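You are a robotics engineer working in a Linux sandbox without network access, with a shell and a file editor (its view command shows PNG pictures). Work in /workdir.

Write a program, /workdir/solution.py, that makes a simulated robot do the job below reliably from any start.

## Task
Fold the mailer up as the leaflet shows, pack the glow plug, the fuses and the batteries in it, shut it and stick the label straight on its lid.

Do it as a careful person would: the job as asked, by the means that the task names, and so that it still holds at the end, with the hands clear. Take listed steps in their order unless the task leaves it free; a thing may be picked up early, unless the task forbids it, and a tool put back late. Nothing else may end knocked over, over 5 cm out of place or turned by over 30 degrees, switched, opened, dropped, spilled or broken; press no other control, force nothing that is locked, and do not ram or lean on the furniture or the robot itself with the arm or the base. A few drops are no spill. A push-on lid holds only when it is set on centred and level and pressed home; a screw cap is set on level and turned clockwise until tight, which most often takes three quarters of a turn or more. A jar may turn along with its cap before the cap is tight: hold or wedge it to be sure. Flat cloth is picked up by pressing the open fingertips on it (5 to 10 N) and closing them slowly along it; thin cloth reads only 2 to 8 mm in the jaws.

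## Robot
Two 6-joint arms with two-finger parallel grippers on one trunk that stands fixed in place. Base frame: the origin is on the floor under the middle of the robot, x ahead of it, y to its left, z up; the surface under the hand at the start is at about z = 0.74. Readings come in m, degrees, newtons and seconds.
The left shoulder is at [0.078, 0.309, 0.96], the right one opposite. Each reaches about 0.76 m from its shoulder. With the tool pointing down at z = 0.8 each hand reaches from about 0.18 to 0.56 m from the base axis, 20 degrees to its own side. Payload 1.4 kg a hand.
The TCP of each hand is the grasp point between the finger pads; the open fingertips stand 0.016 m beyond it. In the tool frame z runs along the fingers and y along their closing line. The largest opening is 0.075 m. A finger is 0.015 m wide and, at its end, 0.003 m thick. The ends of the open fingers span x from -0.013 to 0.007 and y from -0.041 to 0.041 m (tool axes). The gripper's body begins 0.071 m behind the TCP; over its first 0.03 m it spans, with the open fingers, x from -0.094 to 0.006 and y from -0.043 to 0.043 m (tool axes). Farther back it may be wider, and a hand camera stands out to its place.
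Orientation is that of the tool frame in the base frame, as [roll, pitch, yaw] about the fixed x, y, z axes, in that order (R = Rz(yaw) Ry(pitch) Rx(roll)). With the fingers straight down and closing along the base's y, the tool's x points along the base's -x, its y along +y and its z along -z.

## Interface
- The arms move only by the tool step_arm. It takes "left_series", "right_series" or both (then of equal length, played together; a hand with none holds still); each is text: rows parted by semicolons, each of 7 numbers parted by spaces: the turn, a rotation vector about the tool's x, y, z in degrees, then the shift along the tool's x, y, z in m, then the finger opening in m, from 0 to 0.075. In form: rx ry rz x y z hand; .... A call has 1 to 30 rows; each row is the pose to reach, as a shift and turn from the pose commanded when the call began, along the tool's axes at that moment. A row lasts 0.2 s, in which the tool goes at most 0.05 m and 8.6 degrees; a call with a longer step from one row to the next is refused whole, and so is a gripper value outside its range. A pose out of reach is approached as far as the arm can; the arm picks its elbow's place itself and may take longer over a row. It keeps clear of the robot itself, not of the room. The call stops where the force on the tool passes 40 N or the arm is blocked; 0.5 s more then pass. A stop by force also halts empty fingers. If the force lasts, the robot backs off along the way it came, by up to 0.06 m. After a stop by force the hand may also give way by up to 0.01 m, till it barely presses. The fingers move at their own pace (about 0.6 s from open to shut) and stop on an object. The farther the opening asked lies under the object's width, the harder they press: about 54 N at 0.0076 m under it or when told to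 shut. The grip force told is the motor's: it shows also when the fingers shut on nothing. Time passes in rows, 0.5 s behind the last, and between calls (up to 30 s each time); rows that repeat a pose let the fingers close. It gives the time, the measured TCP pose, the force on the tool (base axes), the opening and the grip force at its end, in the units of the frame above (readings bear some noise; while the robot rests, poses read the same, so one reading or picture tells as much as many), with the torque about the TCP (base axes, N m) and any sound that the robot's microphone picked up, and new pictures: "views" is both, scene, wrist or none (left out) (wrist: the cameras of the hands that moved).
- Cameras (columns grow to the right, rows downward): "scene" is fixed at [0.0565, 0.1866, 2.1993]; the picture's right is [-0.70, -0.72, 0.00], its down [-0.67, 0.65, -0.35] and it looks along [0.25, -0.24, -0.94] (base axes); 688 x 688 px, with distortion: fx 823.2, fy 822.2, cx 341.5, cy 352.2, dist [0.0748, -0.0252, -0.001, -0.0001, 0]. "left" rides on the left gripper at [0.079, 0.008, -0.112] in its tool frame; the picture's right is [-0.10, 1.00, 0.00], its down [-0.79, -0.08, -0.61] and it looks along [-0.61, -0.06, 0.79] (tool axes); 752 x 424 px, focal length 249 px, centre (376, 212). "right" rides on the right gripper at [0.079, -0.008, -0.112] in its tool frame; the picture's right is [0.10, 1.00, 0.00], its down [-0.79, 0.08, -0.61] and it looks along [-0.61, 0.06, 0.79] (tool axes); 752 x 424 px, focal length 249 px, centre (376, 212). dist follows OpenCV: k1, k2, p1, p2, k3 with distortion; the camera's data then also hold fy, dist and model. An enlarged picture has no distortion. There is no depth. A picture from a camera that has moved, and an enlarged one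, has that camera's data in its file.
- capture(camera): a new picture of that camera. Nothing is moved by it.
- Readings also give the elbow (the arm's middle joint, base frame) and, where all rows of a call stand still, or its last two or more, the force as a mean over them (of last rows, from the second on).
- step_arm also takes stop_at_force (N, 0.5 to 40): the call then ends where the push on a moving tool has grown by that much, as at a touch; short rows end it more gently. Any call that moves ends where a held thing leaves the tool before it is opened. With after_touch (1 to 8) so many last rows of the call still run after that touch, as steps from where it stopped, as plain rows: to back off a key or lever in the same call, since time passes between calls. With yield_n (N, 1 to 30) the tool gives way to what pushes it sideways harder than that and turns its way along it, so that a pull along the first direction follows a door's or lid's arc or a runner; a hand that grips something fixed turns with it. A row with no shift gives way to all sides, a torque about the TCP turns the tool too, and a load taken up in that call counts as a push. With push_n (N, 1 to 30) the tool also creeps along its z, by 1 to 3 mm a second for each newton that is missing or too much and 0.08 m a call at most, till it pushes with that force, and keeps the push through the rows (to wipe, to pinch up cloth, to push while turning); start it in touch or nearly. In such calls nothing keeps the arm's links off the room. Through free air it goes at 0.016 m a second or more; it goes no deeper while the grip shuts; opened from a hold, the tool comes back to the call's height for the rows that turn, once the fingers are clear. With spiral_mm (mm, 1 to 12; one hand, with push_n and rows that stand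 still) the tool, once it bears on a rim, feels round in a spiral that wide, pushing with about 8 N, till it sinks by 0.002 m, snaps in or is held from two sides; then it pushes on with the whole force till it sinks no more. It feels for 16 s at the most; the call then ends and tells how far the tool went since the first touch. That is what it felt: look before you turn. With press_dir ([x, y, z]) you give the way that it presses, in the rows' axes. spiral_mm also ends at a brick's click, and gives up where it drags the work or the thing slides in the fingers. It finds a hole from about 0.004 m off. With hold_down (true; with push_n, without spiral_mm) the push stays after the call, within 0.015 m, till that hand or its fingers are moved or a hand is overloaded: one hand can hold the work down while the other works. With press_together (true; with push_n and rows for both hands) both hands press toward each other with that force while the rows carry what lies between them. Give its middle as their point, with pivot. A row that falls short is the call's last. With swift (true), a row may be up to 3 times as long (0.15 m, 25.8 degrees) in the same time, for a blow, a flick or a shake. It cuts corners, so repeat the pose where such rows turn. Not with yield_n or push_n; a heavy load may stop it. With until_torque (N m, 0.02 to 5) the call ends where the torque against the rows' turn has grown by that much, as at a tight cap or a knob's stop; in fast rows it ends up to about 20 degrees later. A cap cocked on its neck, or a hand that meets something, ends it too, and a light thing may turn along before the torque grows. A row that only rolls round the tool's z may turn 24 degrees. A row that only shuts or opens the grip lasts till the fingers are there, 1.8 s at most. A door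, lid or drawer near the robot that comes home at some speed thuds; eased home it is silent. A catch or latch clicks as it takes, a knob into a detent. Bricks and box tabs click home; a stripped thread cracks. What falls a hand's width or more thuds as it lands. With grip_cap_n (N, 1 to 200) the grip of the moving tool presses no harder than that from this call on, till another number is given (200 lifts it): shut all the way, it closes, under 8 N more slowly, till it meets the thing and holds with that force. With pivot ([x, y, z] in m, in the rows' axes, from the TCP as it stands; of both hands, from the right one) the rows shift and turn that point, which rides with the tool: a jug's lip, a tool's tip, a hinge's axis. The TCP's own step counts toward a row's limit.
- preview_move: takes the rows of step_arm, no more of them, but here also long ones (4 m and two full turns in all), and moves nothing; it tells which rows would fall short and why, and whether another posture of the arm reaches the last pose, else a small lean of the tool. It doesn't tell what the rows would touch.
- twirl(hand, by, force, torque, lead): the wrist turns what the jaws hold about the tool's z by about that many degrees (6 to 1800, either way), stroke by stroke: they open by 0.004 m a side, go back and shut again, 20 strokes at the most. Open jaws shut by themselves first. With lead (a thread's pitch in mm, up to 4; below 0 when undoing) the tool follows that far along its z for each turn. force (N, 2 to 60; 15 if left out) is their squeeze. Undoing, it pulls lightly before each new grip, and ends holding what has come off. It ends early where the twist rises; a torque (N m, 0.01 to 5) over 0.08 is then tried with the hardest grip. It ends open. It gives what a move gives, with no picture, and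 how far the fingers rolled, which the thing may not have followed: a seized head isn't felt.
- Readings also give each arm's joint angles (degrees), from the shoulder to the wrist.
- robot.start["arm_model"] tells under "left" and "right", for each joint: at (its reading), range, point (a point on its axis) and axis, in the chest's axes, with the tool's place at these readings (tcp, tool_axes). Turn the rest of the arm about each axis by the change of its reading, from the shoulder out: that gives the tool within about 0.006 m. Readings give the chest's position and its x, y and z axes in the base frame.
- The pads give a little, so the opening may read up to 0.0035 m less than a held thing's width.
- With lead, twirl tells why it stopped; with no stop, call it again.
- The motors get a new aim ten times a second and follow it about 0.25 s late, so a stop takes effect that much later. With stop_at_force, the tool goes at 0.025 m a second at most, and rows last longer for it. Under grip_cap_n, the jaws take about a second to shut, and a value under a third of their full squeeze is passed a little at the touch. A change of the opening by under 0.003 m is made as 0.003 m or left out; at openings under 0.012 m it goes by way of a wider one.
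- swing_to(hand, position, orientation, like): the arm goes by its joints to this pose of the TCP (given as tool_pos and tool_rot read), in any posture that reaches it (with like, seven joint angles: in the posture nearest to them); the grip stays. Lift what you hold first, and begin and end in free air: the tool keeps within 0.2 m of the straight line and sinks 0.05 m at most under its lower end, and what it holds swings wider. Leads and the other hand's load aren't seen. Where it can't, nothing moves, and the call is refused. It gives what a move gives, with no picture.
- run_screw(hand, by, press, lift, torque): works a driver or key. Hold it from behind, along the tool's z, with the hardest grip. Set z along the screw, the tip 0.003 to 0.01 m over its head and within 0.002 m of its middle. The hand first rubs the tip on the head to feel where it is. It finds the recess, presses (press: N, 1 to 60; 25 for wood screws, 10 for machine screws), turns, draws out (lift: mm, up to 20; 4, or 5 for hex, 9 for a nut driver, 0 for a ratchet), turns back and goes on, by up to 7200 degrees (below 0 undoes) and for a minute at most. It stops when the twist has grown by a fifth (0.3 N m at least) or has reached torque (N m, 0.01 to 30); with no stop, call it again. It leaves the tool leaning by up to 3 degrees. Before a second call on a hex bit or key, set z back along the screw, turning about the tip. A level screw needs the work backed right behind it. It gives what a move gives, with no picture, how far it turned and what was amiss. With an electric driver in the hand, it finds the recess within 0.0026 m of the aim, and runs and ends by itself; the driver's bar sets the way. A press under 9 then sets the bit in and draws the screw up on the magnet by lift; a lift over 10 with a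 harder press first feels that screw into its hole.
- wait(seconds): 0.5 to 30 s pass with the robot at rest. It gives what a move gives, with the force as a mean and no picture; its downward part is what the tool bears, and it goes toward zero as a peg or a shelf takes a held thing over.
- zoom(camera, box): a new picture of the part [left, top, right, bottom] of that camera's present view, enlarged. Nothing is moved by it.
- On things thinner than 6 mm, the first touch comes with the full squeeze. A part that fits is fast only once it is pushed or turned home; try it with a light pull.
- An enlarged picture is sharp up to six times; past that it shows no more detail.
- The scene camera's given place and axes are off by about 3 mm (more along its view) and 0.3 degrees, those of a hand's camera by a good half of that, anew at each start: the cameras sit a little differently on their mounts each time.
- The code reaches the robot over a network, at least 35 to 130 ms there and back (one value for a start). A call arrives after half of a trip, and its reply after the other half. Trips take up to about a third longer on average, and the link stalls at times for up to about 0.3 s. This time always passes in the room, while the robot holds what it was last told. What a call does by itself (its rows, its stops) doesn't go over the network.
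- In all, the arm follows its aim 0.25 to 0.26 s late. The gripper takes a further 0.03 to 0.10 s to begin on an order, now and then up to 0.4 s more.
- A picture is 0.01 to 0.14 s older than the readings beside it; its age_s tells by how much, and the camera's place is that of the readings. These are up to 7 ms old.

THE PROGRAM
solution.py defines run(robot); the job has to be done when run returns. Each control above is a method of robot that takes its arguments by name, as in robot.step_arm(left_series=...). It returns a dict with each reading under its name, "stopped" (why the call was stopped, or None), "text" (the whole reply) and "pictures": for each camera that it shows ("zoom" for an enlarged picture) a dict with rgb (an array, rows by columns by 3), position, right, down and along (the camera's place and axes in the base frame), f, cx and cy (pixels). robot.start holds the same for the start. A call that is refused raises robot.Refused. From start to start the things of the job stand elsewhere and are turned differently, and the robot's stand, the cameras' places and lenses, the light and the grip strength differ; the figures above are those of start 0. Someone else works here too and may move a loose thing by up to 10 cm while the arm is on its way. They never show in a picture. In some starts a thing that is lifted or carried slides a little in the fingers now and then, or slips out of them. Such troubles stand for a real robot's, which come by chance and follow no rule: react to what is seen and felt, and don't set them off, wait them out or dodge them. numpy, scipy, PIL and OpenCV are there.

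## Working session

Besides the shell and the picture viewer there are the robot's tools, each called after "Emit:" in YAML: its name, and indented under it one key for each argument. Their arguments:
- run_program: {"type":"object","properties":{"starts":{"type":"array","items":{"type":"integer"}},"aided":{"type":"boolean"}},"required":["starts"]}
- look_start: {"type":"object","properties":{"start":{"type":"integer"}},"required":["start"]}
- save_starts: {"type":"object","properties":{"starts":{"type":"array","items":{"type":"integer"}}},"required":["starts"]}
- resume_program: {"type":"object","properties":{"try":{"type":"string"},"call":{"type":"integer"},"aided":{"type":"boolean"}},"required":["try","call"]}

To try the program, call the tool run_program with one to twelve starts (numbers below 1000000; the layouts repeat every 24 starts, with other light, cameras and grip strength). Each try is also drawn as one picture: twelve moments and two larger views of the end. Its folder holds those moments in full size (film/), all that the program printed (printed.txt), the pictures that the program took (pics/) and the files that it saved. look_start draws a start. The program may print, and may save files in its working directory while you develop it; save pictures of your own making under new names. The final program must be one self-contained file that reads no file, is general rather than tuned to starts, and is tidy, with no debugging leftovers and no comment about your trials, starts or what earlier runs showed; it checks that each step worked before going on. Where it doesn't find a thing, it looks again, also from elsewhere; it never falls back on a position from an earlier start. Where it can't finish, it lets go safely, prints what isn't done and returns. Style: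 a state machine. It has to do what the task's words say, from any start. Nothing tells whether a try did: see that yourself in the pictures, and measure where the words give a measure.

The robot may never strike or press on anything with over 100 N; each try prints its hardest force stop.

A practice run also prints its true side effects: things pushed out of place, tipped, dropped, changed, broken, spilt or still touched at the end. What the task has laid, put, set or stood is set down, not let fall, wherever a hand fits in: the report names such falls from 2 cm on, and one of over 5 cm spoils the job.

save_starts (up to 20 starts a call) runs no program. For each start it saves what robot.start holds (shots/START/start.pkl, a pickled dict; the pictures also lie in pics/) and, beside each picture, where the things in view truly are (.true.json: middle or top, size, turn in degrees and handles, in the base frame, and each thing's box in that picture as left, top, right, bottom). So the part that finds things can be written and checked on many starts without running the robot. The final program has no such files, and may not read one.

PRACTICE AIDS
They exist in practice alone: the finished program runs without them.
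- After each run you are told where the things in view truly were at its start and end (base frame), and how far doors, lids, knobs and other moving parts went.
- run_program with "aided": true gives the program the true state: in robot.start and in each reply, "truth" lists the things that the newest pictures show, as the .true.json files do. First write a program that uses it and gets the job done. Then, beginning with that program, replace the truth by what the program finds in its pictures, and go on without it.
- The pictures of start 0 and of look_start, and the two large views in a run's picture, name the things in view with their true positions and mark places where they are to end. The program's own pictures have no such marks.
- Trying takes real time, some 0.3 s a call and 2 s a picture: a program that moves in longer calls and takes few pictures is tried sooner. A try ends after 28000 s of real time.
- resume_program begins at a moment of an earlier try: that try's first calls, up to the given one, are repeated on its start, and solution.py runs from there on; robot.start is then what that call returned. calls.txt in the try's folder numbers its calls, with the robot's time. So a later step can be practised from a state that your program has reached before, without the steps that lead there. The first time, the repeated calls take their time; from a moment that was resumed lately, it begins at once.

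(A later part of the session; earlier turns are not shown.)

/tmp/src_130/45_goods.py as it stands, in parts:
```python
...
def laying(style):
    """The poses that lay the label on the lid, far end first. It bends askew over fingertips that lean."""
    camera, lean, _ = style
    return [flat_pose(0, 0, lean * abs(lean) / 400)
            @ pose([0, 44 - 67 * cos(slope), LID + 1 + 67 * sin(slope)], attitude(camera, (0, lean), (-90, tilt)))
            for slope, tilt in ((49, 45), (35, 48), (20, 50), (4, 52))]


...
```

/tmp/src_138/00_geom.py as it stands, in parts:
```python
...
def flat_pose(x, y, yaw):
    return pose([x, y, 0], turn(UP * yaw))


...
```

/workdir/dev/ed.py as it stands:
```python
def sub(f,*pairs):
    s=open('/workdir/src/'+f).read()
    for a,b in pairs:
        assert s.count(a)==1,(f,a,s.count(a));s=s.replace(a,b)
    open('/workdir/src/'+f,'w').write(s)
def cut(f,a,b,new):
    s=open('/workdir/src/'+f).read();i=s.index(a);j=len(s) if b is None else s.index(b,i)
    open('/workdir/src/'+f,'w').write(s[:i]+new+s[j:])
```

```bash
cd /workdir && grep -n "def laying" -A22 src/45_goods.py && grep -n "enough" src/*.py
```

```text
29:def laying(style):
30-    """The poses that lay the label on the lid, far end first. It bends askew over fingertips that lean."""
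31-    camera, lean, _ = style
32-    return [flat_pose(3, 0, 2 + lean * abs(lean) / 400)
33-            @ pose([0, 39.5 - 67 * cos(slope), LID + 1 + 67 * sin(slope)], attitude(camera, (0, lean), (-90, tilt)))
34-            for slope, tilt in ((49, 45), (35, 48), (20, 50), (4, 52))]
35-
36-
37-def on_label(x, y):
38-    return standing(attitude(180, (180, 50)), x, y, LID)
39-
40-
41-def stood_off(T):
42-    """The pose from which a hand's camera has a good view of what it is to grasp in this one."""
43-    return shifted(T, UP * 30 - T[:3, 2] * 55)
44-
45-
46-BESIDE_LABEL = standing(leaning(25, 30, 1), 70, 0, LID)
47-LABEL_HOLD, STROKE_START, STROKE_END = on_label(-5, 31.5), on_label(3, 32), on_label(3, -36)
48-
49-
50-class Packer(Worker):
51-    """Handles the cartons, with the left hand, and the label, with the right one. Their poses are in the base frame."""
src/38_moves.py:323:def wall_move(angles, side, enough):
src/38_moves.py:335:    if angles['front'] < enough:
src/38_moves.py:379:def wing_move(angles, enough):
src/38_moves.py:382:        if angles[side + ' wing'] < enough:
src/40_skills.py:40:        self.front_enough = 70              # the angle that the front wall has to keep
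src/40_skills.py:41:        self.wings_enough = 86              # from this angle on, a wing is expected to slip inside its wall
src/40_skills.py:85:        enough = min(22, room([start, T]) - 3)
src/40_skills.py:98:                if paths[-1][0] >= enough:
src/40_skills.py:100:        LOG(*['   !route', arm.name, max(p[0] for p in paths), enough, start[:3, 3], T[:3, 3], who()]) if paths and max(p[0] for p in paths) < enough else 0
src/40_skills.py:501:            self.wings_enough = max(self.wings_enough, min(self.angles[side + ' wing'] for side in SIDES.values()) + 3)
src/50_plan.py:68:            moves, angles = rehearse(self.angles, lambda angles: wall_move(angles, side, self.front_enough))
src/60_job.py:54:        steps = [('raise_walls', 'raising the front and the back wall', wall_move(angles, self.side, self.front_enough)),
src/60_job.py:59:                 ('fold_wings', 'folding the wings of the lid', not shut and wing_move(angles, self.wings_enough)),
src/60_job.py:185:        move = wall_move(self.angles, self.side, self.front_enough)
src/60_job.py:187:            self.front_enough = 55
src/60_job.py:191:        self.front_enough = 45      # handling the mailer lets the wall sag
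src/60_job.py:257:        move = wing_move(self.angles, self.wings_enough)
src/60_job.py:259:            self.wings_enough -= 3
```

```bash
cd /workdir && cat src/38_moves.py
```

```text
# ---------------------------------------------------------------- where fingers meet the card

CARD = 2 * HALF
WALL = 61       # the height of a double wall
LID = 60.5      # the height of the shut lid
ELASTIC = 16    # a crease bent by less than this springs back all the way
WALLS = ('front', 'back')
SIDES = {1: 'right', -1: 'left'}
KEPT = 0.55     # the share of a deep bend that stays
MIDDLE = pose([0, 40, 0])       # the flat mailer turns in the least room about this point
LIFTED = 10     # from this angle on, fingers get under a panel's edge
UPRIGHT = 64    # an ear that stays at this angle is folded


def on_edge(panel, angles, x, R, overlap):
    """Shut fingers that bear on a panel's free edge from outside and reach past it by the overlap."""
    F, away = panel_frames(angles)[panel], AWAY[panel]
    edge = away * (OUTLINE[panel] @ away[:2]).max() + abs(np.cross(away, UP)) * x
    along, normal = F[:3, :3] @ away, F[:3, 2]
    inward = -R[:, 1] * np.sign(R[:, 1] @ away)
    face = unit(np.cross(np.cross(away, UP), inward))
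    face = unit(face * -np.sign(face @ R[:, 2]) + 0.17 * inward)
    tip = apply(F, edge - UP * HALF) - overlap * (face if face @ normal > 0 else along)
    return pose(tip - 3 * inward, R)


def on_face(panel, angles, spot, R):
    """Shut fingers that bear on a panel's outer face, with their tips behind a spot on it."""
    F = panel_frames(angles)[panel]
    points = SHUT_FINGERS @ R.T @ F[:3, :3] + [*spot, 0]
    depth = points[outside(OUTLINE[panel], points) < 0, 2].max() + HALF
    return pose(apply(F, [*spot, -depth]), R)


class Bend:
    """The way of a hand that bends a crease.

    place(angles) gives the hand's pose. panel is the one that it pushes: across, and inward to its crease.
    give tells how far other creases yield meanwhile.
    """

    def __init__(self, angles, crease, panel, place, push, inward=0.0, give=None):
        self.rest, self.crease, self.panel, self.place = dict(angles), crease, panel, place
        self.push, self.inward, self.give = push, inward, give or {}
        self.start = angles[crease]
        self.shift, self.outward, self.easing = np.zeros(3), 0.0, (45, 75)
        self.marks = (60, 100, 125)     # the angles at which the hand checks that it keeps its way

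    def load(self, angle):
        return np.clip((angle - self.start) / ELASTIC, 0, 1)

    def angles(self, angle):
        given = {name: self.rest[name] + give * self.load(angle) for name, give in self.give.items()}
        return {**self.rest, **given, self.crease: angle}

    def pose(self, angle):
        return shifted(self.place(self.angles(angle)), self.shift)

    def opening(self, angle):
        return 0

    def directions(self, angle):
        """Along the pushed panel, away from its crease, and across it."""
        F = panel_frames(self.angles(angle))[self.panel]
        return F[:3, :3] @ AWAY[self.panel], F[:3, 2]

    def aside(self, angle):
        """The level direction in which the fingers come off the card."""
        upright_crease = self.panel.endswith(('ear', 'wing'))
        return heading(bearing(-self.directions(angle)[1])) if upright_crease else AWAY[self.panel]

    def force(self, angle):
        along, across = self.directions(angle)
        return across * self.push * self.load(angle) + along * (self.outward - np.interp(angle, self.easing, [self.inward, 0]))

    def left_at(self, angle):
        """The angle that the crease keeps after it was bent to this one."""
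        return max(self.start, KEPT * angle - np.interp(angle, [20, 130], [8, 0]))

    def outcome(self, angle):
        """The angles that all creases concerned keep."""
        given = {name: self.rest[name] + max(0, give - ELASTIC) for name, give in self.give.items()}
        return {**given, self.crease: self.left_at(angle)}


def room_under(panel, angles, R):
    """How far fingers can reach past a panel's edge before they meet the table."""
    return max(0, on_edge(panel, angles, 0, R, 0)[2, 3] - standing(R, 0, 0)[2, 3])


def edge_bend(angles, crease, panel, x, R, overlap, push, inward, give=None):
    """A bend by a free edge, with as much of the overlap as there is room for."""
    overlap = min(overlap, room_under(panel, angles, R) / -R[2, 2])
    return Bend(angles, crease, panel, lambda bent: on_edge(panel, bent, x, R, overlap), push, inward, give)


class Prise(Bend):
    """Lifts a flat panel with one hand: one finger bears on the card behind the crease, and the other grips the edge."""

    def __init__(self, angles, panel, x, camera):
        super().__init__(angles, panel, panel, None, 0)
        away = AWAY[panel]
        edge = away * (OUTLINE[panel] @ away[:2]).max() + [x, 0, HALF]
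        self.first, self.width = pose(edge + away * (5 - OPEN / 2), attitude(camera, (bearing(away), 2.2))), OPEN

    def pose(self, angle):
        away = AWAY[self.panel]
        pivot = self.first[:3, 3] - away * (self.width / 2 + 1.5) + UP * HALF
        R = turn(np.cross(away, UP) * (angle - self.start) / 1.1)
        return pose(pivot - R @ pivot, R) @ self.first

    def opening(self, angle):
        return OPEN


class Lift(Bend):
    """Lifts a flat side: the pad of an open finger bears on its edge from outside, and rises."""

    def __init__(self, angles, side):
        super().__init__(angles, side + ' outer', side + ' inner', None, 2.5, 9.5, {side + ' top': 30, side + ' inner': 16})
        self.easing, self.sign = (2, 25), AWAY[self.panel][0]
        T = self.pose(self.start)
        self.shift = UP * (standing(T[:3, :3], 0, 0, 0, self.opening(self.start)) - T)[2, 3]      # it starts on the table

    def pose(self, angle):
        T = on_edge(self.panel, self.angles(angle), 0, leaning(off_the_lid(self.rest), 7, self.sign), 0)
        return shifted(T, self.shift - T[:3, 1] * np.sign(T[0, 1]) * self.sign * (3 + self.opening(angle) / 2))

    def opening(self, angle):
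        return 44


def leaning(forward, outward, sign):
    """With the lid away from the robot: a hand that leans back from the lid, and out to the side of that sign."""
    return attitude(-90, (-90, forward), (90 - 90 * sign, outward))


def off_the_lid(angles):
    """How far a hand over a side has to lean back to keep clear of the lid."""
    return np.interp(angles['back'], [58, 90], [0, 27])


def ear_bend(angles, ear):
    sign = AWAY[ear][0]

    def place(bent):
        angle = bent[ear]
        if 'front' in ear:
            R = leaning(np.interp(angle, [0, 150], [5, 25]), np.interp(angle, [0, 150], [20, 10]), sign)
            return on_face(ear, bent, (sign * 122, -84), R)
        R = leaning(np.interp(angle, [15, 85, 150], [0, 38, 45]), np.interp(angle, [70, 150], [45, 12]), sign)
        return on_face(ear, bent, (sign * 119, 80), R)

    return Bend(angles, ear, ear, place, 1.8, 0.8)


def wing_bend(angles, wing):
    """The fingers lie across the wing's edge at first, and press with their tips in the end. The lid gives way to both."""
    sign, stages = AWAY[wing][0], [0, 30, 60, 90, 125, 155]

    def place(bent):
        angle = bent[wing]
        bent['lid'] += np.interp(angle, [80, 110, 150], [4, 0, -13]) * min(1, (angle - angles[wing]) / ELASTIC)
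        R = leaning(np.interp(angle, stages, [6, 30, 46, 46, 46, 48]), np.interp(angle, stages, [50, 44, 28, 28, 45, 50]), sign)
        return on_face(wing, bent, (sign * np.interp(angle, [60, 110], [109, 118]), 173), R)

    bend = Bend(angles, wing, wing, place, 1.4, 0.8)
    bend.marks = (45, 75, 100, 125)
    return bend


def on_base(sign):
    return standing(leaning(32, 12, sign), sign * 35, -2, CARD)


def over_wall(sign):
    """Fingertips on the base, from a hand that reaches over a double wall."""
    return standing(leaning(27, 15, sign), sign * 28, -6, CARD)


def on_wall(sign):
    return standing(leaning(28, 35, sign), sign * 89, -12, WALL)


def on_front(angles, camera, x, lean):
    """Fingers astride the front wall."""
    R = attitude(camera, (camera, lean), (-90, np.clip(90 - angles['front'], 0, 24)))
    return pose(apply(panel_frames(angles)['front'], [x * cos(camera), -88, 0]), R)


def on_corner(angles, sign, lean, opening, panel):
    """Fingers astride the flap's crease, with the front one on the flap or the back one on the lid."""
    R = attitude(90 - 90 * sign, (90 - 90 * sign, 27), (-90, lean))
    way = 1 if panel == 'flap' else -1
    spot = apply(panel_frames(angles)[panel], (sign * -18, 227.3 + 30 * way, -HALF))
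    return pose(spot + R[:, 1] * np.sign(R[1, 1]) * way * opening / 2 - R[:, 2] * 3, R)


def on_flap(angles, sign):
    """Fingers that take the flap by its faces."""
    R = attitude(90 - 90 * sign, (90 - 90 * sign, 20), (-90, angles['back'] + angles['lid'] + angles['flap'] - 90))
    return pose(apply(panel_frames(angles)['flap'], (sign * 25, 236, 0)), R)


def between(stages, step=12):
    """Rows of numbers that lead from each stage to the next, without the first."""
    stages = np.array(stages, float)
    return [a + t * (b - a) for a, b in zip(stages, stages[1:])
            for t in np.linspace(0, 1, int(abs(b - a).max() / step) + 2)[1:]]


def ear_spots(angles, sign, reach=35):
    """Spots on the slanting top edges of the front and the back ear at one side, this far from their creases."""
    frames, side = panel_frames(angles), SIDES[sign]
    x, y = sign * (90 + reach), np.interp(reach, [28, 52.5], [111, 97])
    return np.array([apply(frames[side + ' front ear'], (x, -y, 0)), apply(frames[side + ' back ear'], (x, y, 0))])


def on_ears(angles, sign, reach=35):
    """Open fingers that lie across these spots: their pose and opening."""
    front, back = ear_spots(angles, sign, reach)
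    R = attitude(90 + 90 * sign, (90 - 90 * sign, 50))
    return pose((front + back) / 2 + R @ [14, 0, 8], R), back[1] - front[1] - 9


def double_wall(sign):
    """The angles of a side that is rolled in."""
    parts = {' outer': 90, ' top': 88, ' inner': 92, ' front ear': 90, ' back ear': 90}
    return {SIDES[sign] + part: angle for part, angle in parts.items()}


class Roll(Bend):
    """Raises a side wall and rolls its inner wall down: first with one finger, then between the two.

    Its angle is the outer wall's up to 90, and goes on with the turn of the inner wall.
    """

    def __init__(self, angles, side):
        super().__init__(angles, side + ' outer', side + ' inner', None, 1.7, 1.0)
        self.top, self.sign = side + ' top', AWAY[self.panel][0]
        turned = angles[self.top] + angles[self.panel]
        self.begun = 105 + turned if turned > 65 else 0      # the angle to which an earlier roll has left it

    def angles(self, angle):
        turned = max(self.rest[self.top] + self.rest[self.panel] + 15 * self.load(angle), angle - 90)
        top = min(turned * 0.72, 105)
        return {**self.rest, self.crease: min(angle, 90), self.top: top, self.panel: turned - top}

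    def grasp(self, angle):
        """The hand's pose and opening."""
        if angle < self.begun:
            T, opening = self.grasp(self.begun)
            frames = [panel_frames(self.angles(stage))[self.crease] for stage in (angle, self.begun)]
            return frames[0] @ inv(frames[1]) @ T, opening
        lean = np.interp(angle, [90, 180, 240], [30, 13, -7])
        R = leaning(31, lean, self.sign)
        outward = R[:, 1] * np.sign(R[0, 1]) * self.sign
        upper = on_edge(self.panel, self.angles(angle), 0, R, np.interp(angle, [220, 250], [36, 10]))
        upper = shifted(upper, -outward * np.interp(angle, [150, 225], [0, 3]))
        wall = 93.2 + HALF + np.interp(angle, [135, 190, 245], [30, 16, 4])
        opening = 72 if angle < 135 else np.clip((wall - self.sign * upper[0, 3]) / cos(lean), 14, 72)
        return shifted(upper, outward * opening / 2), opening

    def pose(self, angle):
        return self.grasp(angle)[0]

    def opening(self, angle):
        return self.grasp(angle)[1]

    def force(self, angle):
        along, across = self.directions(angle)
        wall = -AWAY[self.panel] * np.interp(angle, [200, 270], [0, 2])
        push = np.interp(angle, [60, 120, 160, 220, 240], [self.push, 3, 5.5, 5.5, 1]) * self.load(angle)
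        return across * push + along * np.interp(angle, [45, 90, 220, 240], [-1, 0, 0, 2]) + wall

    def outcome(self, angle):
        return double_wall(self.sign)


def has_handle(angles):
    """Whether the mailer can be taken by its front wall."""
    return angles['front'] > 45 > angles['lid']


def flat_spots(angles):
    """Where fingertips can bear on the mailer to drag it."""
    if angles['lid'] > 45:
        return [(0, 0, LID)]
    spots = [('base', 0, 0), ('base', 0, -35), ('lid', 0, 168), ('lid', 0, 205), ('flap', 0, 248), ('back', 0, 85)]
    for sign, side in SIDES.items():
        spots += [(panel, sign * x, y) for panel, x, y in (
            ('base', 60, 0), (side + ' inner', 188, 0), (side + ' outer', 122, 0), ('front', 45, -84),
            (side + ' front ear', 112, -84), (side + ' back ear', 112, 84), (side + ' wing', 100, 180))]
    frames = panel_frames(angles)
    return [(x, y, CARD) for panel, x, y in spots if apply(frames[panel], (x, y, 0))[2] < 9]


# ---------------------------------------------------------------- the order of the folds

class Move:
    """A bend up to a goal, by the right hand (sign 1) or the left one (-1), and where the other hand holds the mailer.

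    keys are poses that the hands pass, each with its hand's sign.
    """

    def __init__(self, sign, bend, goal, held=None, holding='press'):
        self.sign, self.bend, self.goal, self.held, self.holding = sign, bend, goal, held, holding
        self.name = 'bending the %s to %d degrees' % (bend.crease, goal)
        poses = [bend.pose(angle) for angle in np.linspace(bend.start, goal, 4)]
        self.beside = shifted(poses[0], bend.aside(bend.start) * (9 if isinstance(bend, Lift) else 12))
        self.above = shifted(self.beside, -poses[0][:3, 2] * 55)
        outermost = shifted(self.beside, bend.aside(bend.start) * bend.opening(bend.start) / 2)
        self.keys = [(sign, T) for T in poses + [outermost, raised(self.above, 85)]]
        self.keys += [] if held is None else [(-sign, held), (-sign, raised(held, 85))]


def raised(T, height):
    return shifted(T, UP * max(0, height - T[2, 3]))


def wall_move(angles, side, enough):
    """The next move that stands the back wall up, and the front wall to this angle, with the lid to the left (side 1) or the right (-1)."""
    x, camera = -35 * side, 90 + 90 * side
    if any(angles[name] > 40 for name in PANELS if name.endswith('ear')):
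        return None
    if angles['back'] < 30 and angles['flap'] < LIFTED:
        return Move(-side, Prise(angles, 'flap', x, camera), 42)
    if angles['front'] < LIFTED:
        return Move(-side, Prise(angles, 'front', x, camera), 42)
    if angles['back'] < 60 and angles['front'] < 45:
        bend = edge_bend(angles, 'back', 'flap', 1.5 * x, attitude(camera, (90, 35)), 22, 1.3, 0.7, {'lid': 12, 'flap': 4})
        return Move(-side, bend, 131, standing(attitude(camera, (-90, 50)), 0, -35, CARD))
    if angles['front'] < enough:
        lean, y = (35, 35) if angles['back'] < 30 else (10, 13)
        bend = edge_bend(angles, 'front', 'front', x, attitude(camera, (-90, 45)), 16, 5.5, 2)
        bend.marks = (60, 85, 97, 108, 118, 128)
        return Move(side, bend, 139, standing(attitude(camera, (90, lean)), x, y, CARD))
    return None


def rolled(angles, sign):
    """Whether a side is a double wall. Only then does its outer wall stay upright."""
    outer, top, inner = (angles[SIDES[sign] + part] for part in (' outer', ' top', ' inner'))
    return outer > 80 and top + inner > 90


def holding_down(angles, sign):
    return over_wall(sign) if rolled(angles, sign) else on_base(sign)


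def ear_move(angles):
    """The next move that folds an ear in, with the lid away from the robot."""
    for sign, side in SIDES.items():
        for ear in (side + ' back ear', side + ' front ear'):
            if angles[ear] < UPRIGHT and angles[side + ' outer'] < 25:
                return Move(sign, ear_bend(angles, ear), 150, holding_down(angles, -sign))
    return None


def side_move(angles):
    """The next move that lifts both sides off the table, raises one and rolls it into a double wall."""
    rooms = {sign: room_under(side + ' inner', angles, leaning(0, 0, sign)) for sign, side in SIDES.items() if not rolled(angles, sign)}
    for sign in sorted(rooms, key=lambda sign: rooms[sign] >= 4):
        side, room, held = SIDES[sign], rooms[sign], holding_down(angles, -sign)
        outer, top, inner = (side + part for part in (' outer', ' top', ' inner'))
        if room < 4:
            return Move(sign, Lift(angles, side), 17, held)
        if room < 68 and angles[outer] < 45:
            R = leaning(off_the_lid(angles), 25, sign)
            return Move(sign, edge_bend(angles, outer, inner, 0, R, min(room - 2, 14), 1.7, 2, {top: 12, inner: 16}), 70, held)
        if rolled(angles, -sign):
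            return Move(sign, Roll(angles, side), 250, on_front(angles, 90 + 90 * sign, 40, 42), 'pinch')
        return Move(sign, Roll(angles, side), 250, on_ears(angles, -sign)[0], 'clamp')
    return None


def wing_move(angles, enough):
    """The next move that folds a wing of the lid to this angle, while the other hand pinches the front wall."""
    for sign, side in SIDES.items():
        if angles[side + ' wing'] < enough:
            return Move(sign, wing_bend(angles, side + ' wing'), 168, on_front(angles, 90 + 90 * sign, 40, 25), 'pinch')
    return None


def rehearse(angles, next_move):
    """All moves that follow from these angles, and the angles in the end."""
    moves = []
    while move := next_move(angles):
        moves.append(move)
        angles = {**angles, **move.bend.outcome(move.goal)}
    return moves, angles
```

```bash
cd /workdir && sed -n 1,30p src/45_goods.py && grep -n "def flat_pose" -A5 src/*.py && grep -n "def lay\b" -A60 src/45_goods.py
```

```text
# ---------------------------------------------------------------- handling the cartons and the label

GENTLE = 12     # the grip on a carton
OVERVIEW = pose([0, -25, 95], attitude(180, (180, 12), (-90, 16)))
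LABEL_POINTS = np.array([(x, 0, z) for x in (-35, 0, 35) for z in (35, 65)])      # on the label in the fingers
PLACES_TO_SEARCH = [(470, 300), (290, 230), (290, 470), (480, 500), (660, 380), (620, 140)]      # on a hand's own side


def peeling(style):
    """The hand's poses and openings, in the label's frame, stage by stage.

    It looks at the label twice, gets one finger under its free end, lifts that, shuts on it and peels it off.
    """
    def lower_finger_at(tip, opening):
        return pose(tip + across * opening / 2, R), opening

    camera, lean, tilt = style
    R = attitude(camera, (0, lean), (-90, tilt))
    down, across = np.array([0, sin(tilt), -cos(tilt)]), np.array([0, cos(tilt), sin(tilt)])
    grasp, under = np.array([0, -28, 1]), [0, -42, 0] + 17 * down
    return [[(pose(grasp + UP * up - R[:, 2] * back, R), 54)] for back, up in ((40, 42), (28, 9))] + [
        [lower_finger_at(under - 11 * across, 54)],
        [lower_finger_at(under, 54)] + [lower_finger_at(grasp, opening) for opening in (54, 44, 34, 24, 14)],
        [(pose(grasp + v, R), 0) for v in ([0, 0, 0], [0, 0, 15], [0, -8, 35], [0, -30, 62], [0, -42, 100])]]


def laying(style):
    """The poses that lay the label on the lid, far end first. It bends askew over fingertips that lean."""
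src/00_geom.py:76:def flat_pose(x, y, yaw):
src/00_geom.py-77-    return pose([x, y, 0], turn(UP * yaw))
src/00_geom.py-78-
src/00_geom.py-79-
src/00_geom.py-80-def inv(T):
src/00_geom.py-81-    return pose(-T[:3, :3].T @ T[:3, 3], T[:3, :3].T)
264:    def lay(self, style):
265-        """Lays the label in the fingers on the lid, and lets it go while the other hand holds it down."""
266-        arm, holder, poses = self.right, self.left, laying(style)
267-        self.rig.play(self.up(arm, 160))
268-        self.approach(0, (arm, shifted(poses[0], UP * 45)), (holder, shifted(on_label(-100, 45), UP * 60)))
269-        self.rig.play(Path(arm).to(self.at(shifted(poses[0], UP * 8)), rows=3))
270-        self.rig.settle(arm, self.at(shifted(poses[0], UP * 8)))
271-        for T in poses:
272-            self.rig.play(Path(arm).to(self.at(T), step=6))
273-        REP('laid', arm)
274-        self.rig.play(Path(holder).to(self.at(shifted(LABEL_HOLD, UP * 25))))
275-        self.hold(holder, LABEL_HOLD, 6)
276-        across = arm.true_pose()[:3, 1]
277-        path = Path(arm).grip(16).by(8 * across * np.sign(across[2]), rows=2).dwell(2)
278-        self.rig.play(path.by(self.way([0, -30, 0]), step=6).by(self.way([30, -20, 40])))
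279-        arm.shape = HAND_POINTS
280-
281-    def smooth(self):
282-        """Strokes the label down from end to end, while the other hand holds the mailer."""
283-        arm, holder = self.left, self.right
284-        self.rig.play(self.up(arm, 85))
285-        self.approach(85, (arm, STROKE_START), (holder, BESIDE_LABEL))
286-        self.hold(holder, BESIDE_LABEL, 16)
287-        self.hold(arm, STROKE_START, 7)
288-        self.rig.play(Path(arm).to(self.at(STROKE_END), self.way([0, -0.5, -7]), step=10).dwell())
289-        REP('wiped', arm)
290-        self.withdraw(120, arm, holder)
291-
292-    def label_on_lid(self):
293-        """The label's pose in the mailer's frame as the cameras show it on the lid, or None."""
294-        for camera in HANDS + ('scene',):
295-            picture = self.rig.picture(camera)
296-            T = Label(LID, on_feeder=False).sight(picture, inv(self.mailer.M) @ self.mailer.camera(picture))
297-            LOG('  on lid', camera, None if T is None else (T[:3, 3], bearing(T[:3, 0])))
298-            if T is not None and np.linalg.norm(T[:2, 3]) < 90:
299-                return T
300-        return None
```

```bash
cd /workdir && cat src/60_job.py
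```

```text
# ---------------------------------------------------------------- the job

class GiveUp(Exception):
    """A step has failed too often."""


class Job(Planner):
    """The state machine. Each state does one thing and names the next state; take_stock goes by what has been seen."""

    def __init__(self, robot):
        super().__init__(robot)
        self.attempts = Counter()
        self.wanted = None          # the course on which the mailer is to be moved
        self.leeway = 1             # scales how far the mailer may lie from where it is wanted
        self.cramped = False        # whether the hands have found no room to turn it
        self.blocking = None        # the cartons to be moved, and the zone that they are to leave
        self.inspected = False
        self.packing = False        # whether a carton in the hand is on its way into the mailer
        self.styles = []            # the ways in which the label has been taken, the present one last
        self.label_state = 'on the feeder'

    def run(self):
        state = 'survey'
        try:
            while state != 'done':
                state = self.step(state)
        except GiveUp as reason:
            print('Stopped:', reason)
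            self.leave()
        for _, work in self.undone():
            print('Not done:', work)

    def step(self, state):
        try:
            return getattr(self, state)()
        except (Trouble, ValueError, self.rig.robot.Refused) as trouble:
            LOG('TROUBLE', state, repr(trouble), __import__('traceback').format_exc() if isinstance(trouble, ValueError) else '')
            self.leeway = 0.4 if isinstance(trouble, OutOfReach) else self.leeway
            self.attempt('trouble in ' + state, 8, str(trouble))
            return 'recover'

    def attempt(self, name, limit, reason='it does not succeed'):
        """Counts an attempt at something, and tells how many went before."""
        self.attempts[name] += 1
        if self.attempts[name] > limit:
            raise GiveUp('%s: %s' % (name, reason))
        return self.attempts[name] - 1

    def undone(self):
        """The states whose work is not done, in their order, each with its work."""
        angles, shut = self.angles, self.angles['lid'] > 80
        steps = [('raise_walls', 'raising the front and the back wall', wall_move(angles, self.side, self.front_enough)),
                 ('fold_ears', 'folding the ears in', ear_move(angles)),
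                 ('seat_tabs', 'pressing the tabs home', self.unseated()),
                 ('roll_sides', 'rolling the side walls in', side_move(angles)),
                 ('pack', 'packing the goods', not all(carton.packed for carton in self.cartons)),
                 ('fold_wings', 'folding the wings of the lid', not shut and wing_move(angles, self.wings_enough)),
                 ('fold_flap', 'folding the tuck flap', not shut and angles['flap'] < 42),
                 ('shut_lid', 'shutting the lid', not shut),
                 ('peel_label', 'peeling the label off', self.label_state == 'on the feeder'),
                 ('check_label', 'peeling the label off', self.label_state == 'touched'),
                 ('lay_label', 'laying the label on the lid', self.label_state not in ('on the lid', 'stuck')),
                 ('smooth_label', 'sticking the label down straight', self.label_state != 'stuck')]
        return [(state, work) for state, work, pending in steps if pending]

    def unseated(self):
        return [sign for sign in SIDES if rolled(self.angles, sign) and self.tabs[sign] < 2]

    def take_stock(self):
        if self.load:
            return 'set_carton_in' if self.packing and self.lies_at(CLOSING_PLACE, 50, 14) else 'put_carton_back'
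        return (self.undone() + [('finish', '')])[0][0]

    # -------- getting ready

    def survey(self):
        pictures = {name: Picture(data, name, self.rig.arms.get(name)) for name, data in self.rig.robot.start['pictures'].items()}
        self.mailer.place(450, 0, 0)
        self.mailer.place(*self.mailer.search(pictures['scene'], (450, 0, 0), 200, 180), 6, 3)
        self.mailer.observe(pictures['scene'])
        self.mailer.observe(pictures['left'], pictures['right'])
        for thing in self.things:
            self.spot(thing, pictures['scene'])
        for arm in self.hand.values():
            self.rig.swing_to(arm, arm.posture(pose([330, 250 * arm.side, 170], attitude(150 * arm.side))))
        self.look()
        return 'lay_plan'

    def lay_plan(self):
        missing = [thing for thing in self.things if thing.T is None]
        if missing:
            self.find(*missing)
            self.park(self.left, self.right)
        self.plan()
        return 'take_stock'

    def head_for(self, goal, X=None):
        """The state that brings the mailer nearer to a goal, or clears the way there and the points X of cartons."""
        self.wanted = self.course(self.mailer.M, goal, self.angles)
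        zone = card_points(self.angles, self.wanted).reshape(-1, 3)
        return self.clear(zone if X is None else np.vstack([zone, X])) or 'move_mailer'

    def clear(self, zone):
        """The state that clears a zone of cartons, or None if there are none in it."""
        self.blocking = self.in_the_way(zone), zone
        return 'move_carton' if self.blocking[0] else None

    def move_carton(self):
        self.attempt('moving the cartons', 24)
        (cartons, zone), self.packing = self.blocking, False
        later = np.vstack([zone] + [X for name, (_, X) in self.sites.items() if name not in self.attempts and not self.inspected])
        _, action = min([self.way_out(carton, zone, later) for carton in cartons], key=lambda way: way[0])
        if action is None:
            raise Trouble('the %s cannot be moved' % cartons[0].name)
        if self.right.true_pose()[1, 3] > -150:
            self.park(self.right)
        action()
        return 'take_stock'

    def move_mailer(self):
        self.attempt('moving the mailer', 20)
        LOG('move', self.wanted[0][:2, 3], bearing(self.wanted[0][:3, 0]), '->', self.wanted[-1][:2, 3], bearing(self.wanted[-1][:3, 0]))
        course = self.wanted
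        self.leeway = max(self.leeway, 1) + 0.25 if len(course) < 4 else 1
        if len(course) < 2:
            return 'take_stock'
        turns = [gap(A, B)[1] > 0.1 for A, B in zip(course, course[1:])]
        leg = course[:(turns + [not turns[0]]).index(not turns[0]) + 1]
        if has_handle(self.angles):
            self.steer(course)
        elif turns[0]:
            self.cramped = not self.swivel(leg)
        else:
            self.slide(leg)
        return 'take_stock'

    def lies_at(self, goal, distance, angle):
        """Whether the mailer lies within these bounds of a goal. Small corrections widen them, and a lack of reach narrows them."""
        return (gap(self.mailer.M, goal) < np.array([distance, angle]) * self.leeway).all()

    def make_room(self, move):
        """The state that makes room for a move, or None if it can be made where the mailer lies."""
        if move.name not in self.sites:
            return 'lay_plan'
        M, (goal, swept) = self.mailer.M, self.sites[move.name]
        if self.cramped:
            goal, _ = self.site([move], [pose([x, y, 0], M[:3, :3]) for x in (385, 405, 425) for y in range(-80, 201, 20)], M)
            self.sites[move.name], self.cramped = (goal, swept), False
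        if self.margin(goal, move.keys) < 3 and self.attempt('planning ' + move.name, np.inf) < 1:
            return 'lay_plan'
        needed = 0 if self.lies_at(goal, 12, 5) else ENOUGH / min(self.leeway, 1)
        if self.lies_at(goal, 6, 4) or self.lies_at(goal, np.inf, 13) and self.margin(M, move.keys) > needed:
            return self.clear(self.swept(M, move.keys, self.angles))
        return self.head_for(goal, self.swept(goal, move.keys, self.angles))

    def make_ready_to_close(self):
        """The state that brings the mailer to where it is packed and shut, or None if it is there."""
        return None if self.lies_at(CLOSING_PLACE, 20, 7) or self.angles['lid'] > 25 else self.head_for(CLOSING_PLACE)

    # -------- folding

    def make(self, move):
        if state := self.make_room(move):
            return state
        before = self.attempt(move.name, 5)
        if isinstance(move.bend, Roll):
            self.roll(move)
        elif isinstance(move.bend, Prise):
            self.prise(move, (0, 12, -12)[before % 3])
        else:
            self.fold(move)
        return self.check(move)

    def check(self, move):
        """Takes a second look at a crease that is not clearly seen, or heard, to stay where a move was to leave it."""
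        crease = move.bend.crease
        silent = isinstance(move.bend, Roll) and not self.tabs[move.sign]
        if silent or abs(self.angles[crease] - move.bend.outcome(move.goal)[crease]) > 14 or self.mailer.doubt[crease] > 5:
            self.review(crease)
        return 'take_stock'

    def raise_walls(self):
        move = wall_move(self.angles, self.side, self.front_enough)
        if move.bend.crease == 'front' and self.attempts[move.name] > 2:
            self.front_enough = 55
        return self.make(move)

    def fold_ears(self):
        self.front_enough = 45      # handling the mailer lets the wall sag
        return self.make(ear_move(self.angles))

    def roll_sides(self):
        return self.make(side_move(self.angles))

    def seat_tabs(self):
        """Tabs that have not been heard to click are pressed home. If they stay silent throughout, they were home."""
        sign = self.unseated()[0]
        before = self.attempt('the tabs on the ' + SIDES[sign], 9)
        if before == 3:
            self.relock(self.hand[sign], sign)
        else:
            self.seat(self.hand[sign], sign, (0, -26, 10)[before % 3])
        if before >= 6 and rolled(self.angles, sign):
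            self.tabs[sign] = 2
            self.count_tabs(sign)
        return 'take_stock'

    # -------- packing

    def pack(self):
        if state := self.make_ready_to_close():
            return state
        loose = [carton for carton in self.cartons if not carton.packed]
        if not self.inspected or any(carton.T is None for carton in loose):
            self.park(self.left)
            self.go((self.right, self.at(shifted(on_wall(1), [60, -10, 90]))))
            self.find(*loose)
            self.inspected = True
        next_ones = loose[:1] if loose[0].in_front else loose
        for carton in next_ones:
            G = self.carton_grasp(carton, carton.T)
            if G is not None:
                self.attempt('picking up the ' + carton.name, 8)
                self.packing = True
                self.pick(carton, G, carton.T)
                return 'take_stock'
        self.blocking = next_ones, card_points(self.angles, [self.mailer.M])[0]
        return 'move_carton'

    def set_carton_in(self):
        self.set_in()
        return 'check_packing'

    def put_carton_back(self):
        carton = self.load[0]
        self.put_back()
        self.find(carton)
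        return 'take_stock'

    def check_packing(self):
        T = self.inspect()
        alone = not any(carton.packed for carton in self.cartons[1:])
        if T is not None and self.cartons[0].packed and alone and T[1, 3] > -24 and self.attempt('making room inside', 9) < 3:
            self.nudge(T)
            return 'check_packing'
        for carton in self.cartons:
            carton.T = None if carton.packed else carton.T
        return 'take_stock'

    # -------- shutting and labelling

    def fold_wings(self):
        if state := self.make_ready_to_close():
            return state
        move = wing_move(self.angles, self.wings_enough)
        if self.attempt(move.name, 7) % 2:
            self.wings_enough -= 3
        self.fold(move)
        return self.check(move)

    def fold_flap(self):
        if state := self.make_ready_to_close():
            return state
        self.attempt('folding the flap', 4)
        self.review('flap')
        self.crease_flap(self.right, self.left, 1)
        return 'take_stock'

    def shut_lid(self):
        if state := self.make_ready_to_close():
            return state
        self.attempt('shutting the lid', 4)
        self.tuck(self.right, self.left, 1)
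        return 'take_stock'

    def peel_label(self):
        style, place = self.label_plan(self.styles)
        if not self.lies_at(place, 20, 5):
            return self.head_for(place)
        self.attempt('peeling the label', 6)
        self.styles.append(style)
        self.park(self.left)
        if self.face_label(style):
            self.label_state = 'touched'
            self.peel(style)
        return 'take_stock'

    def check_label(self):
        """A label that has gone from the feeder is in the fingers, even if peeling was broken off."""
        if self.label_left_behind(self.styles[-1]):
            self.label_state, self.right.shape = 'on the feeder', HAND_POINTS
        else:
            self.label_state = 'in the hand'
        return 'take_stock'

    def lay_label(self):
        self.attempt('laying the label', 3)
        self.lay(self.styles[-1])
        self.label_state = 'on the lid'
        return 'take_stock'

    def smooth_label(self):
        self.attempt('smoothing the label', 2, 'it is not seen to lie straight on the lid')
        self.smooth()
        T = self.label_on_lid()
        if T is not None and abs(wrap(bearing(T[:3, 0]), 180)) < 10:
            self.label_state = 'stuck'
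        return 'take_stock'

    def finish(self):
        self.park(self.left, self.right)
        self.look()
        return 'take_stock' if self.undone() else 'done'

    # -------- when something has gone wrong

    def let_go(self, arm):
        """A hand that carries nothing eases off, opens if it grips the card, and backs away along its fingers."""
        path = Path(arm).to(arm.true_pose(), rows=2, within=np.inf)
        if arm.width > 1:
            path.grip(max(arm.opening, arm.width + 20)).dwell(3)
        back = np.clip(230 - path.pose[2, 3], 0, 85)
        self.rig.play(path.by(back * (UP / 4 - path.pose[:3, 2]), within=np.inf), grip_cap_n=200)
        self.rig.play(self.up(arm, 110))

    def recover(self):
        """Gets the hands clear and looks at everything afresh."""
        if self.load:
            self.rig.play(Path(self.left).grip(0).dwell(5), grip_cap_n=GENTLE)
            if self.left.width < 5:
                self.load, self.left.shape = None, HAND_POINTS
        busy = [self.left] * bool(self.load) + [self.right] * (self.label_state == 'in the hand')
        for arm in self.hand.values():
            if arm not in busy:
                self.let_go(arm)
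        self.mailer.disturb(10, 4)
        self.review(*[name for name in WALLS + ('lid', 'flap') if self.angles['back'] > 8])
        if not self.sites:
            return 'lay_plan'
        if self.load:
            return 'take_stock'
        if self.inspected and not all(carton.packed for carton in self.cartons):
            self.inspected = False
            return 'check_packing'
        self.find(*[carton for carton in self.cartons if not carton.packed])
        return 'take_stock'

    def leave(self):
        """Sets down what is held, and takes the hands away."""
        try:
            if self.load:
                self.put_back()
            for arm in self.hand.values():
                self.let_go(arm)
            self.park(self.left, self.right)
        except (Trouble, ValueError, self.rig.robot.Refused) as trouble:
            print('The hands are not clear:', trouble)


def run(robot):
    Job(robot).run()
```

```bash
cd /workdir && python3 - <<'E'
import sys; sys.path.insert(0,'dev')
from ed import sub
sub('45_goods.py',("flat_pose(3, 0, 2 + lean * abs(lean) / 400)","flat_pose(0, 0, lean * abs(lean) / 400)"))
E
grep -n "LABEL_HOLD, STROKE" src/45_goods.py; diff /tmp/src_130/45_goods.py src/45_goods.py | head -120
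```

```text
47:LABEL_HOLD, STROKE_START, STROKE_END = on_label(-5, 31.5), on_label(3, 32), on_label(3, -36)
33c33
<             @ pose([0, 44 - 67 * cos(slope), LID + 1 + 67 * sin(slope)], attitude(camera, (0, lean), (-90, tilt)))
---
>             @ pose([0, 39.5 - 67 * cos(slope), LID + 1 + 67 * sin(slope)], attitude(camera, (0, lean), (-90, tilt)))
46a47
> LABEL_HOLD, STROKE_START, STROKE_END = on_label(-5, 31.5), on_label(3, 32), on_label(3, -36)
225,235c226,236
<     def peel(self, style):
<         """Takes the label by its free end and peels it off the feeder. Tells whether it has come off."""
<         def through(stage, step):
<             path = Path(arm)
<             for T, opening in stage:
<                 path.grip(opening).to(label.T @ T, step=step)
<             return path
< 
<         arm, label = self.right, self.label
<         far, near, astride, taking, lifting = peeling(style)
<         if not self.close_in(arm, label, label.T @ far[0][0], far[0][1], 150):
---
>     def by_label(self, stage, step):
>         """The right hand's path through a stage of peeling."""
>         path = Path(self.right)
>         for T, opening in stage:
>             path.grip(opening).to(self.label.T @ T, step=step)
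>         return path
> 
>     def face_label(self, style):
>         """Takes the open hand close to the label's free end. Tells whether the label lies where it was thought to."""
>         far, near, *_ = peeling(style)
>         if not self.close_in(self.right, self.label, self.label.T @ far[0][0], far[0][1], 150):
237,240c238,247
<         self.rig.play(through(near, 12))
<         self.spot(label, self.rig.picture(arm.name))
<         self.rig.play(through(astride, 12))
<         self.rig.settle(arm, label.T @ astride[0][0], 2)
---
>         self.rig.play(self.by_label(near, 12))
>         self.spot(self.label, self.rig.picture('right'))
>         return True
> 
>     def peel(self, style):
>         """Takes the label by its free end and peels it off the feeder."""
>         arm, (*_, astride, taking, lifting) = self.right, peeling(style)
>         arm.shape = np.vstack([HAND_POINTS, LABEL_POINTS])
>         self.rig.play(self.by_label(astride, 12))
>         self.rig.settle(arm, self.label.T @ astride[0][0], 2)
242c249
<         self.rig.play(through(taking, 5), grip_cap_n=200)
---
>         self.rig.play(self.by_label(taking, 5), grip_cap_n=200)
244c251
<         self.rig.play(through(lifting[:1], 4).dwell(3))
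---
>         self.rig.play(self.by_label(lifting[:1], 4).dwell(3))
246c253
<         self.rig.play(through(lifting[1:], 8))
---
>         self.rig.play(self.by_label(lifting[1:], 8))
248,252c255,262
<         picture = self.rig.picture(arm.name)
<         if Label(on_feeder=False).sight(picture, self.mailer.camera(picture)) is not None:
<             return False
<         arm.shape = np.vstack([HAND_POINTS, LABEL_POINTS])
<         return True
---
> 
>     def label_left_behind(self, style):
>         """Whether the label still shows on the feeder, from where peeling ends."""
>         T = self.label.T @ peeling(style)[-1][-1][0]
>         if gap(self.right.true_pose(), T)[0] > 25:
>             self.go((self.right, T), height=150)
>         picture = self.rig.picture('right')
>         return Label(on_feeder=False).sight(picture, self.mailer.camera(picture)) is not None
264,265c274,275
<         self.rig.play(Path(holder).to(self.at(shifted(on_label(-8, 36), UP * 25))))
<         self.hold(holder, on_label(-8, 36), 6)
---
>         self.rig.play(Path(holder).to(self.at(shifted(LABEL_HOLD, UP * 25))))
>         self.hold(holder, LABEL_HOLD, 6)
275c285
<         self.approach(85, (arm, on_label(3, 35)), (holder, BESIDE_LABEL))
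---
>         self.approach(85, (arm, STROKE_START), (holder, BESIDE_LABEL))
277,278c287,288
<         self.hold(arm, on_label(3, 35), 7)
<         self.rig.play(Path(arm).to(self.at(on_label(3, -36)), self.way([0, -0.5, -7]), step=10).dwell())
---
>         self.hold(arm, STROKE_START, 7)
>         self.rig.play(Path(arm).to(self.at(STROKE_END), self.way([0, -0.5, -7]), step=10).dwell())
```

```bash
cd /workdir && python3 dev/mk.py && python3 dev/lint.py; wc -l solution.py; cp solution.py /tmp/solution_141.py; rm -rf /tmp/src_141; cp -r src /tmp/src_141; grep -nE "open\(|LOG|REP|truth|pickle|import " solution.py
```

```text
unused arg plausible picture
unused arg plausible C
unused arg plausible T
unused arg distance T
unused arg opening angle
unused arg opening angle
unused arg opening angle
unused arg outcome angle
attrs never read set()
lines 2788 longest 140 over140 0
["            print('Stopped:', reason)", "            print('Not done:', work)", "            print('The hands are not clear:', trouble)"]
2788 solution.py
7:import re
8:from collections import Counter
9:from itertools import product, takewhile
11:import cv2
12:import numpy as np
13:from scipy.ndimage import map_coordinates
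14:from scipy.spatial import cKDTree
15:from scipy.spatial.transform import Rotation
```

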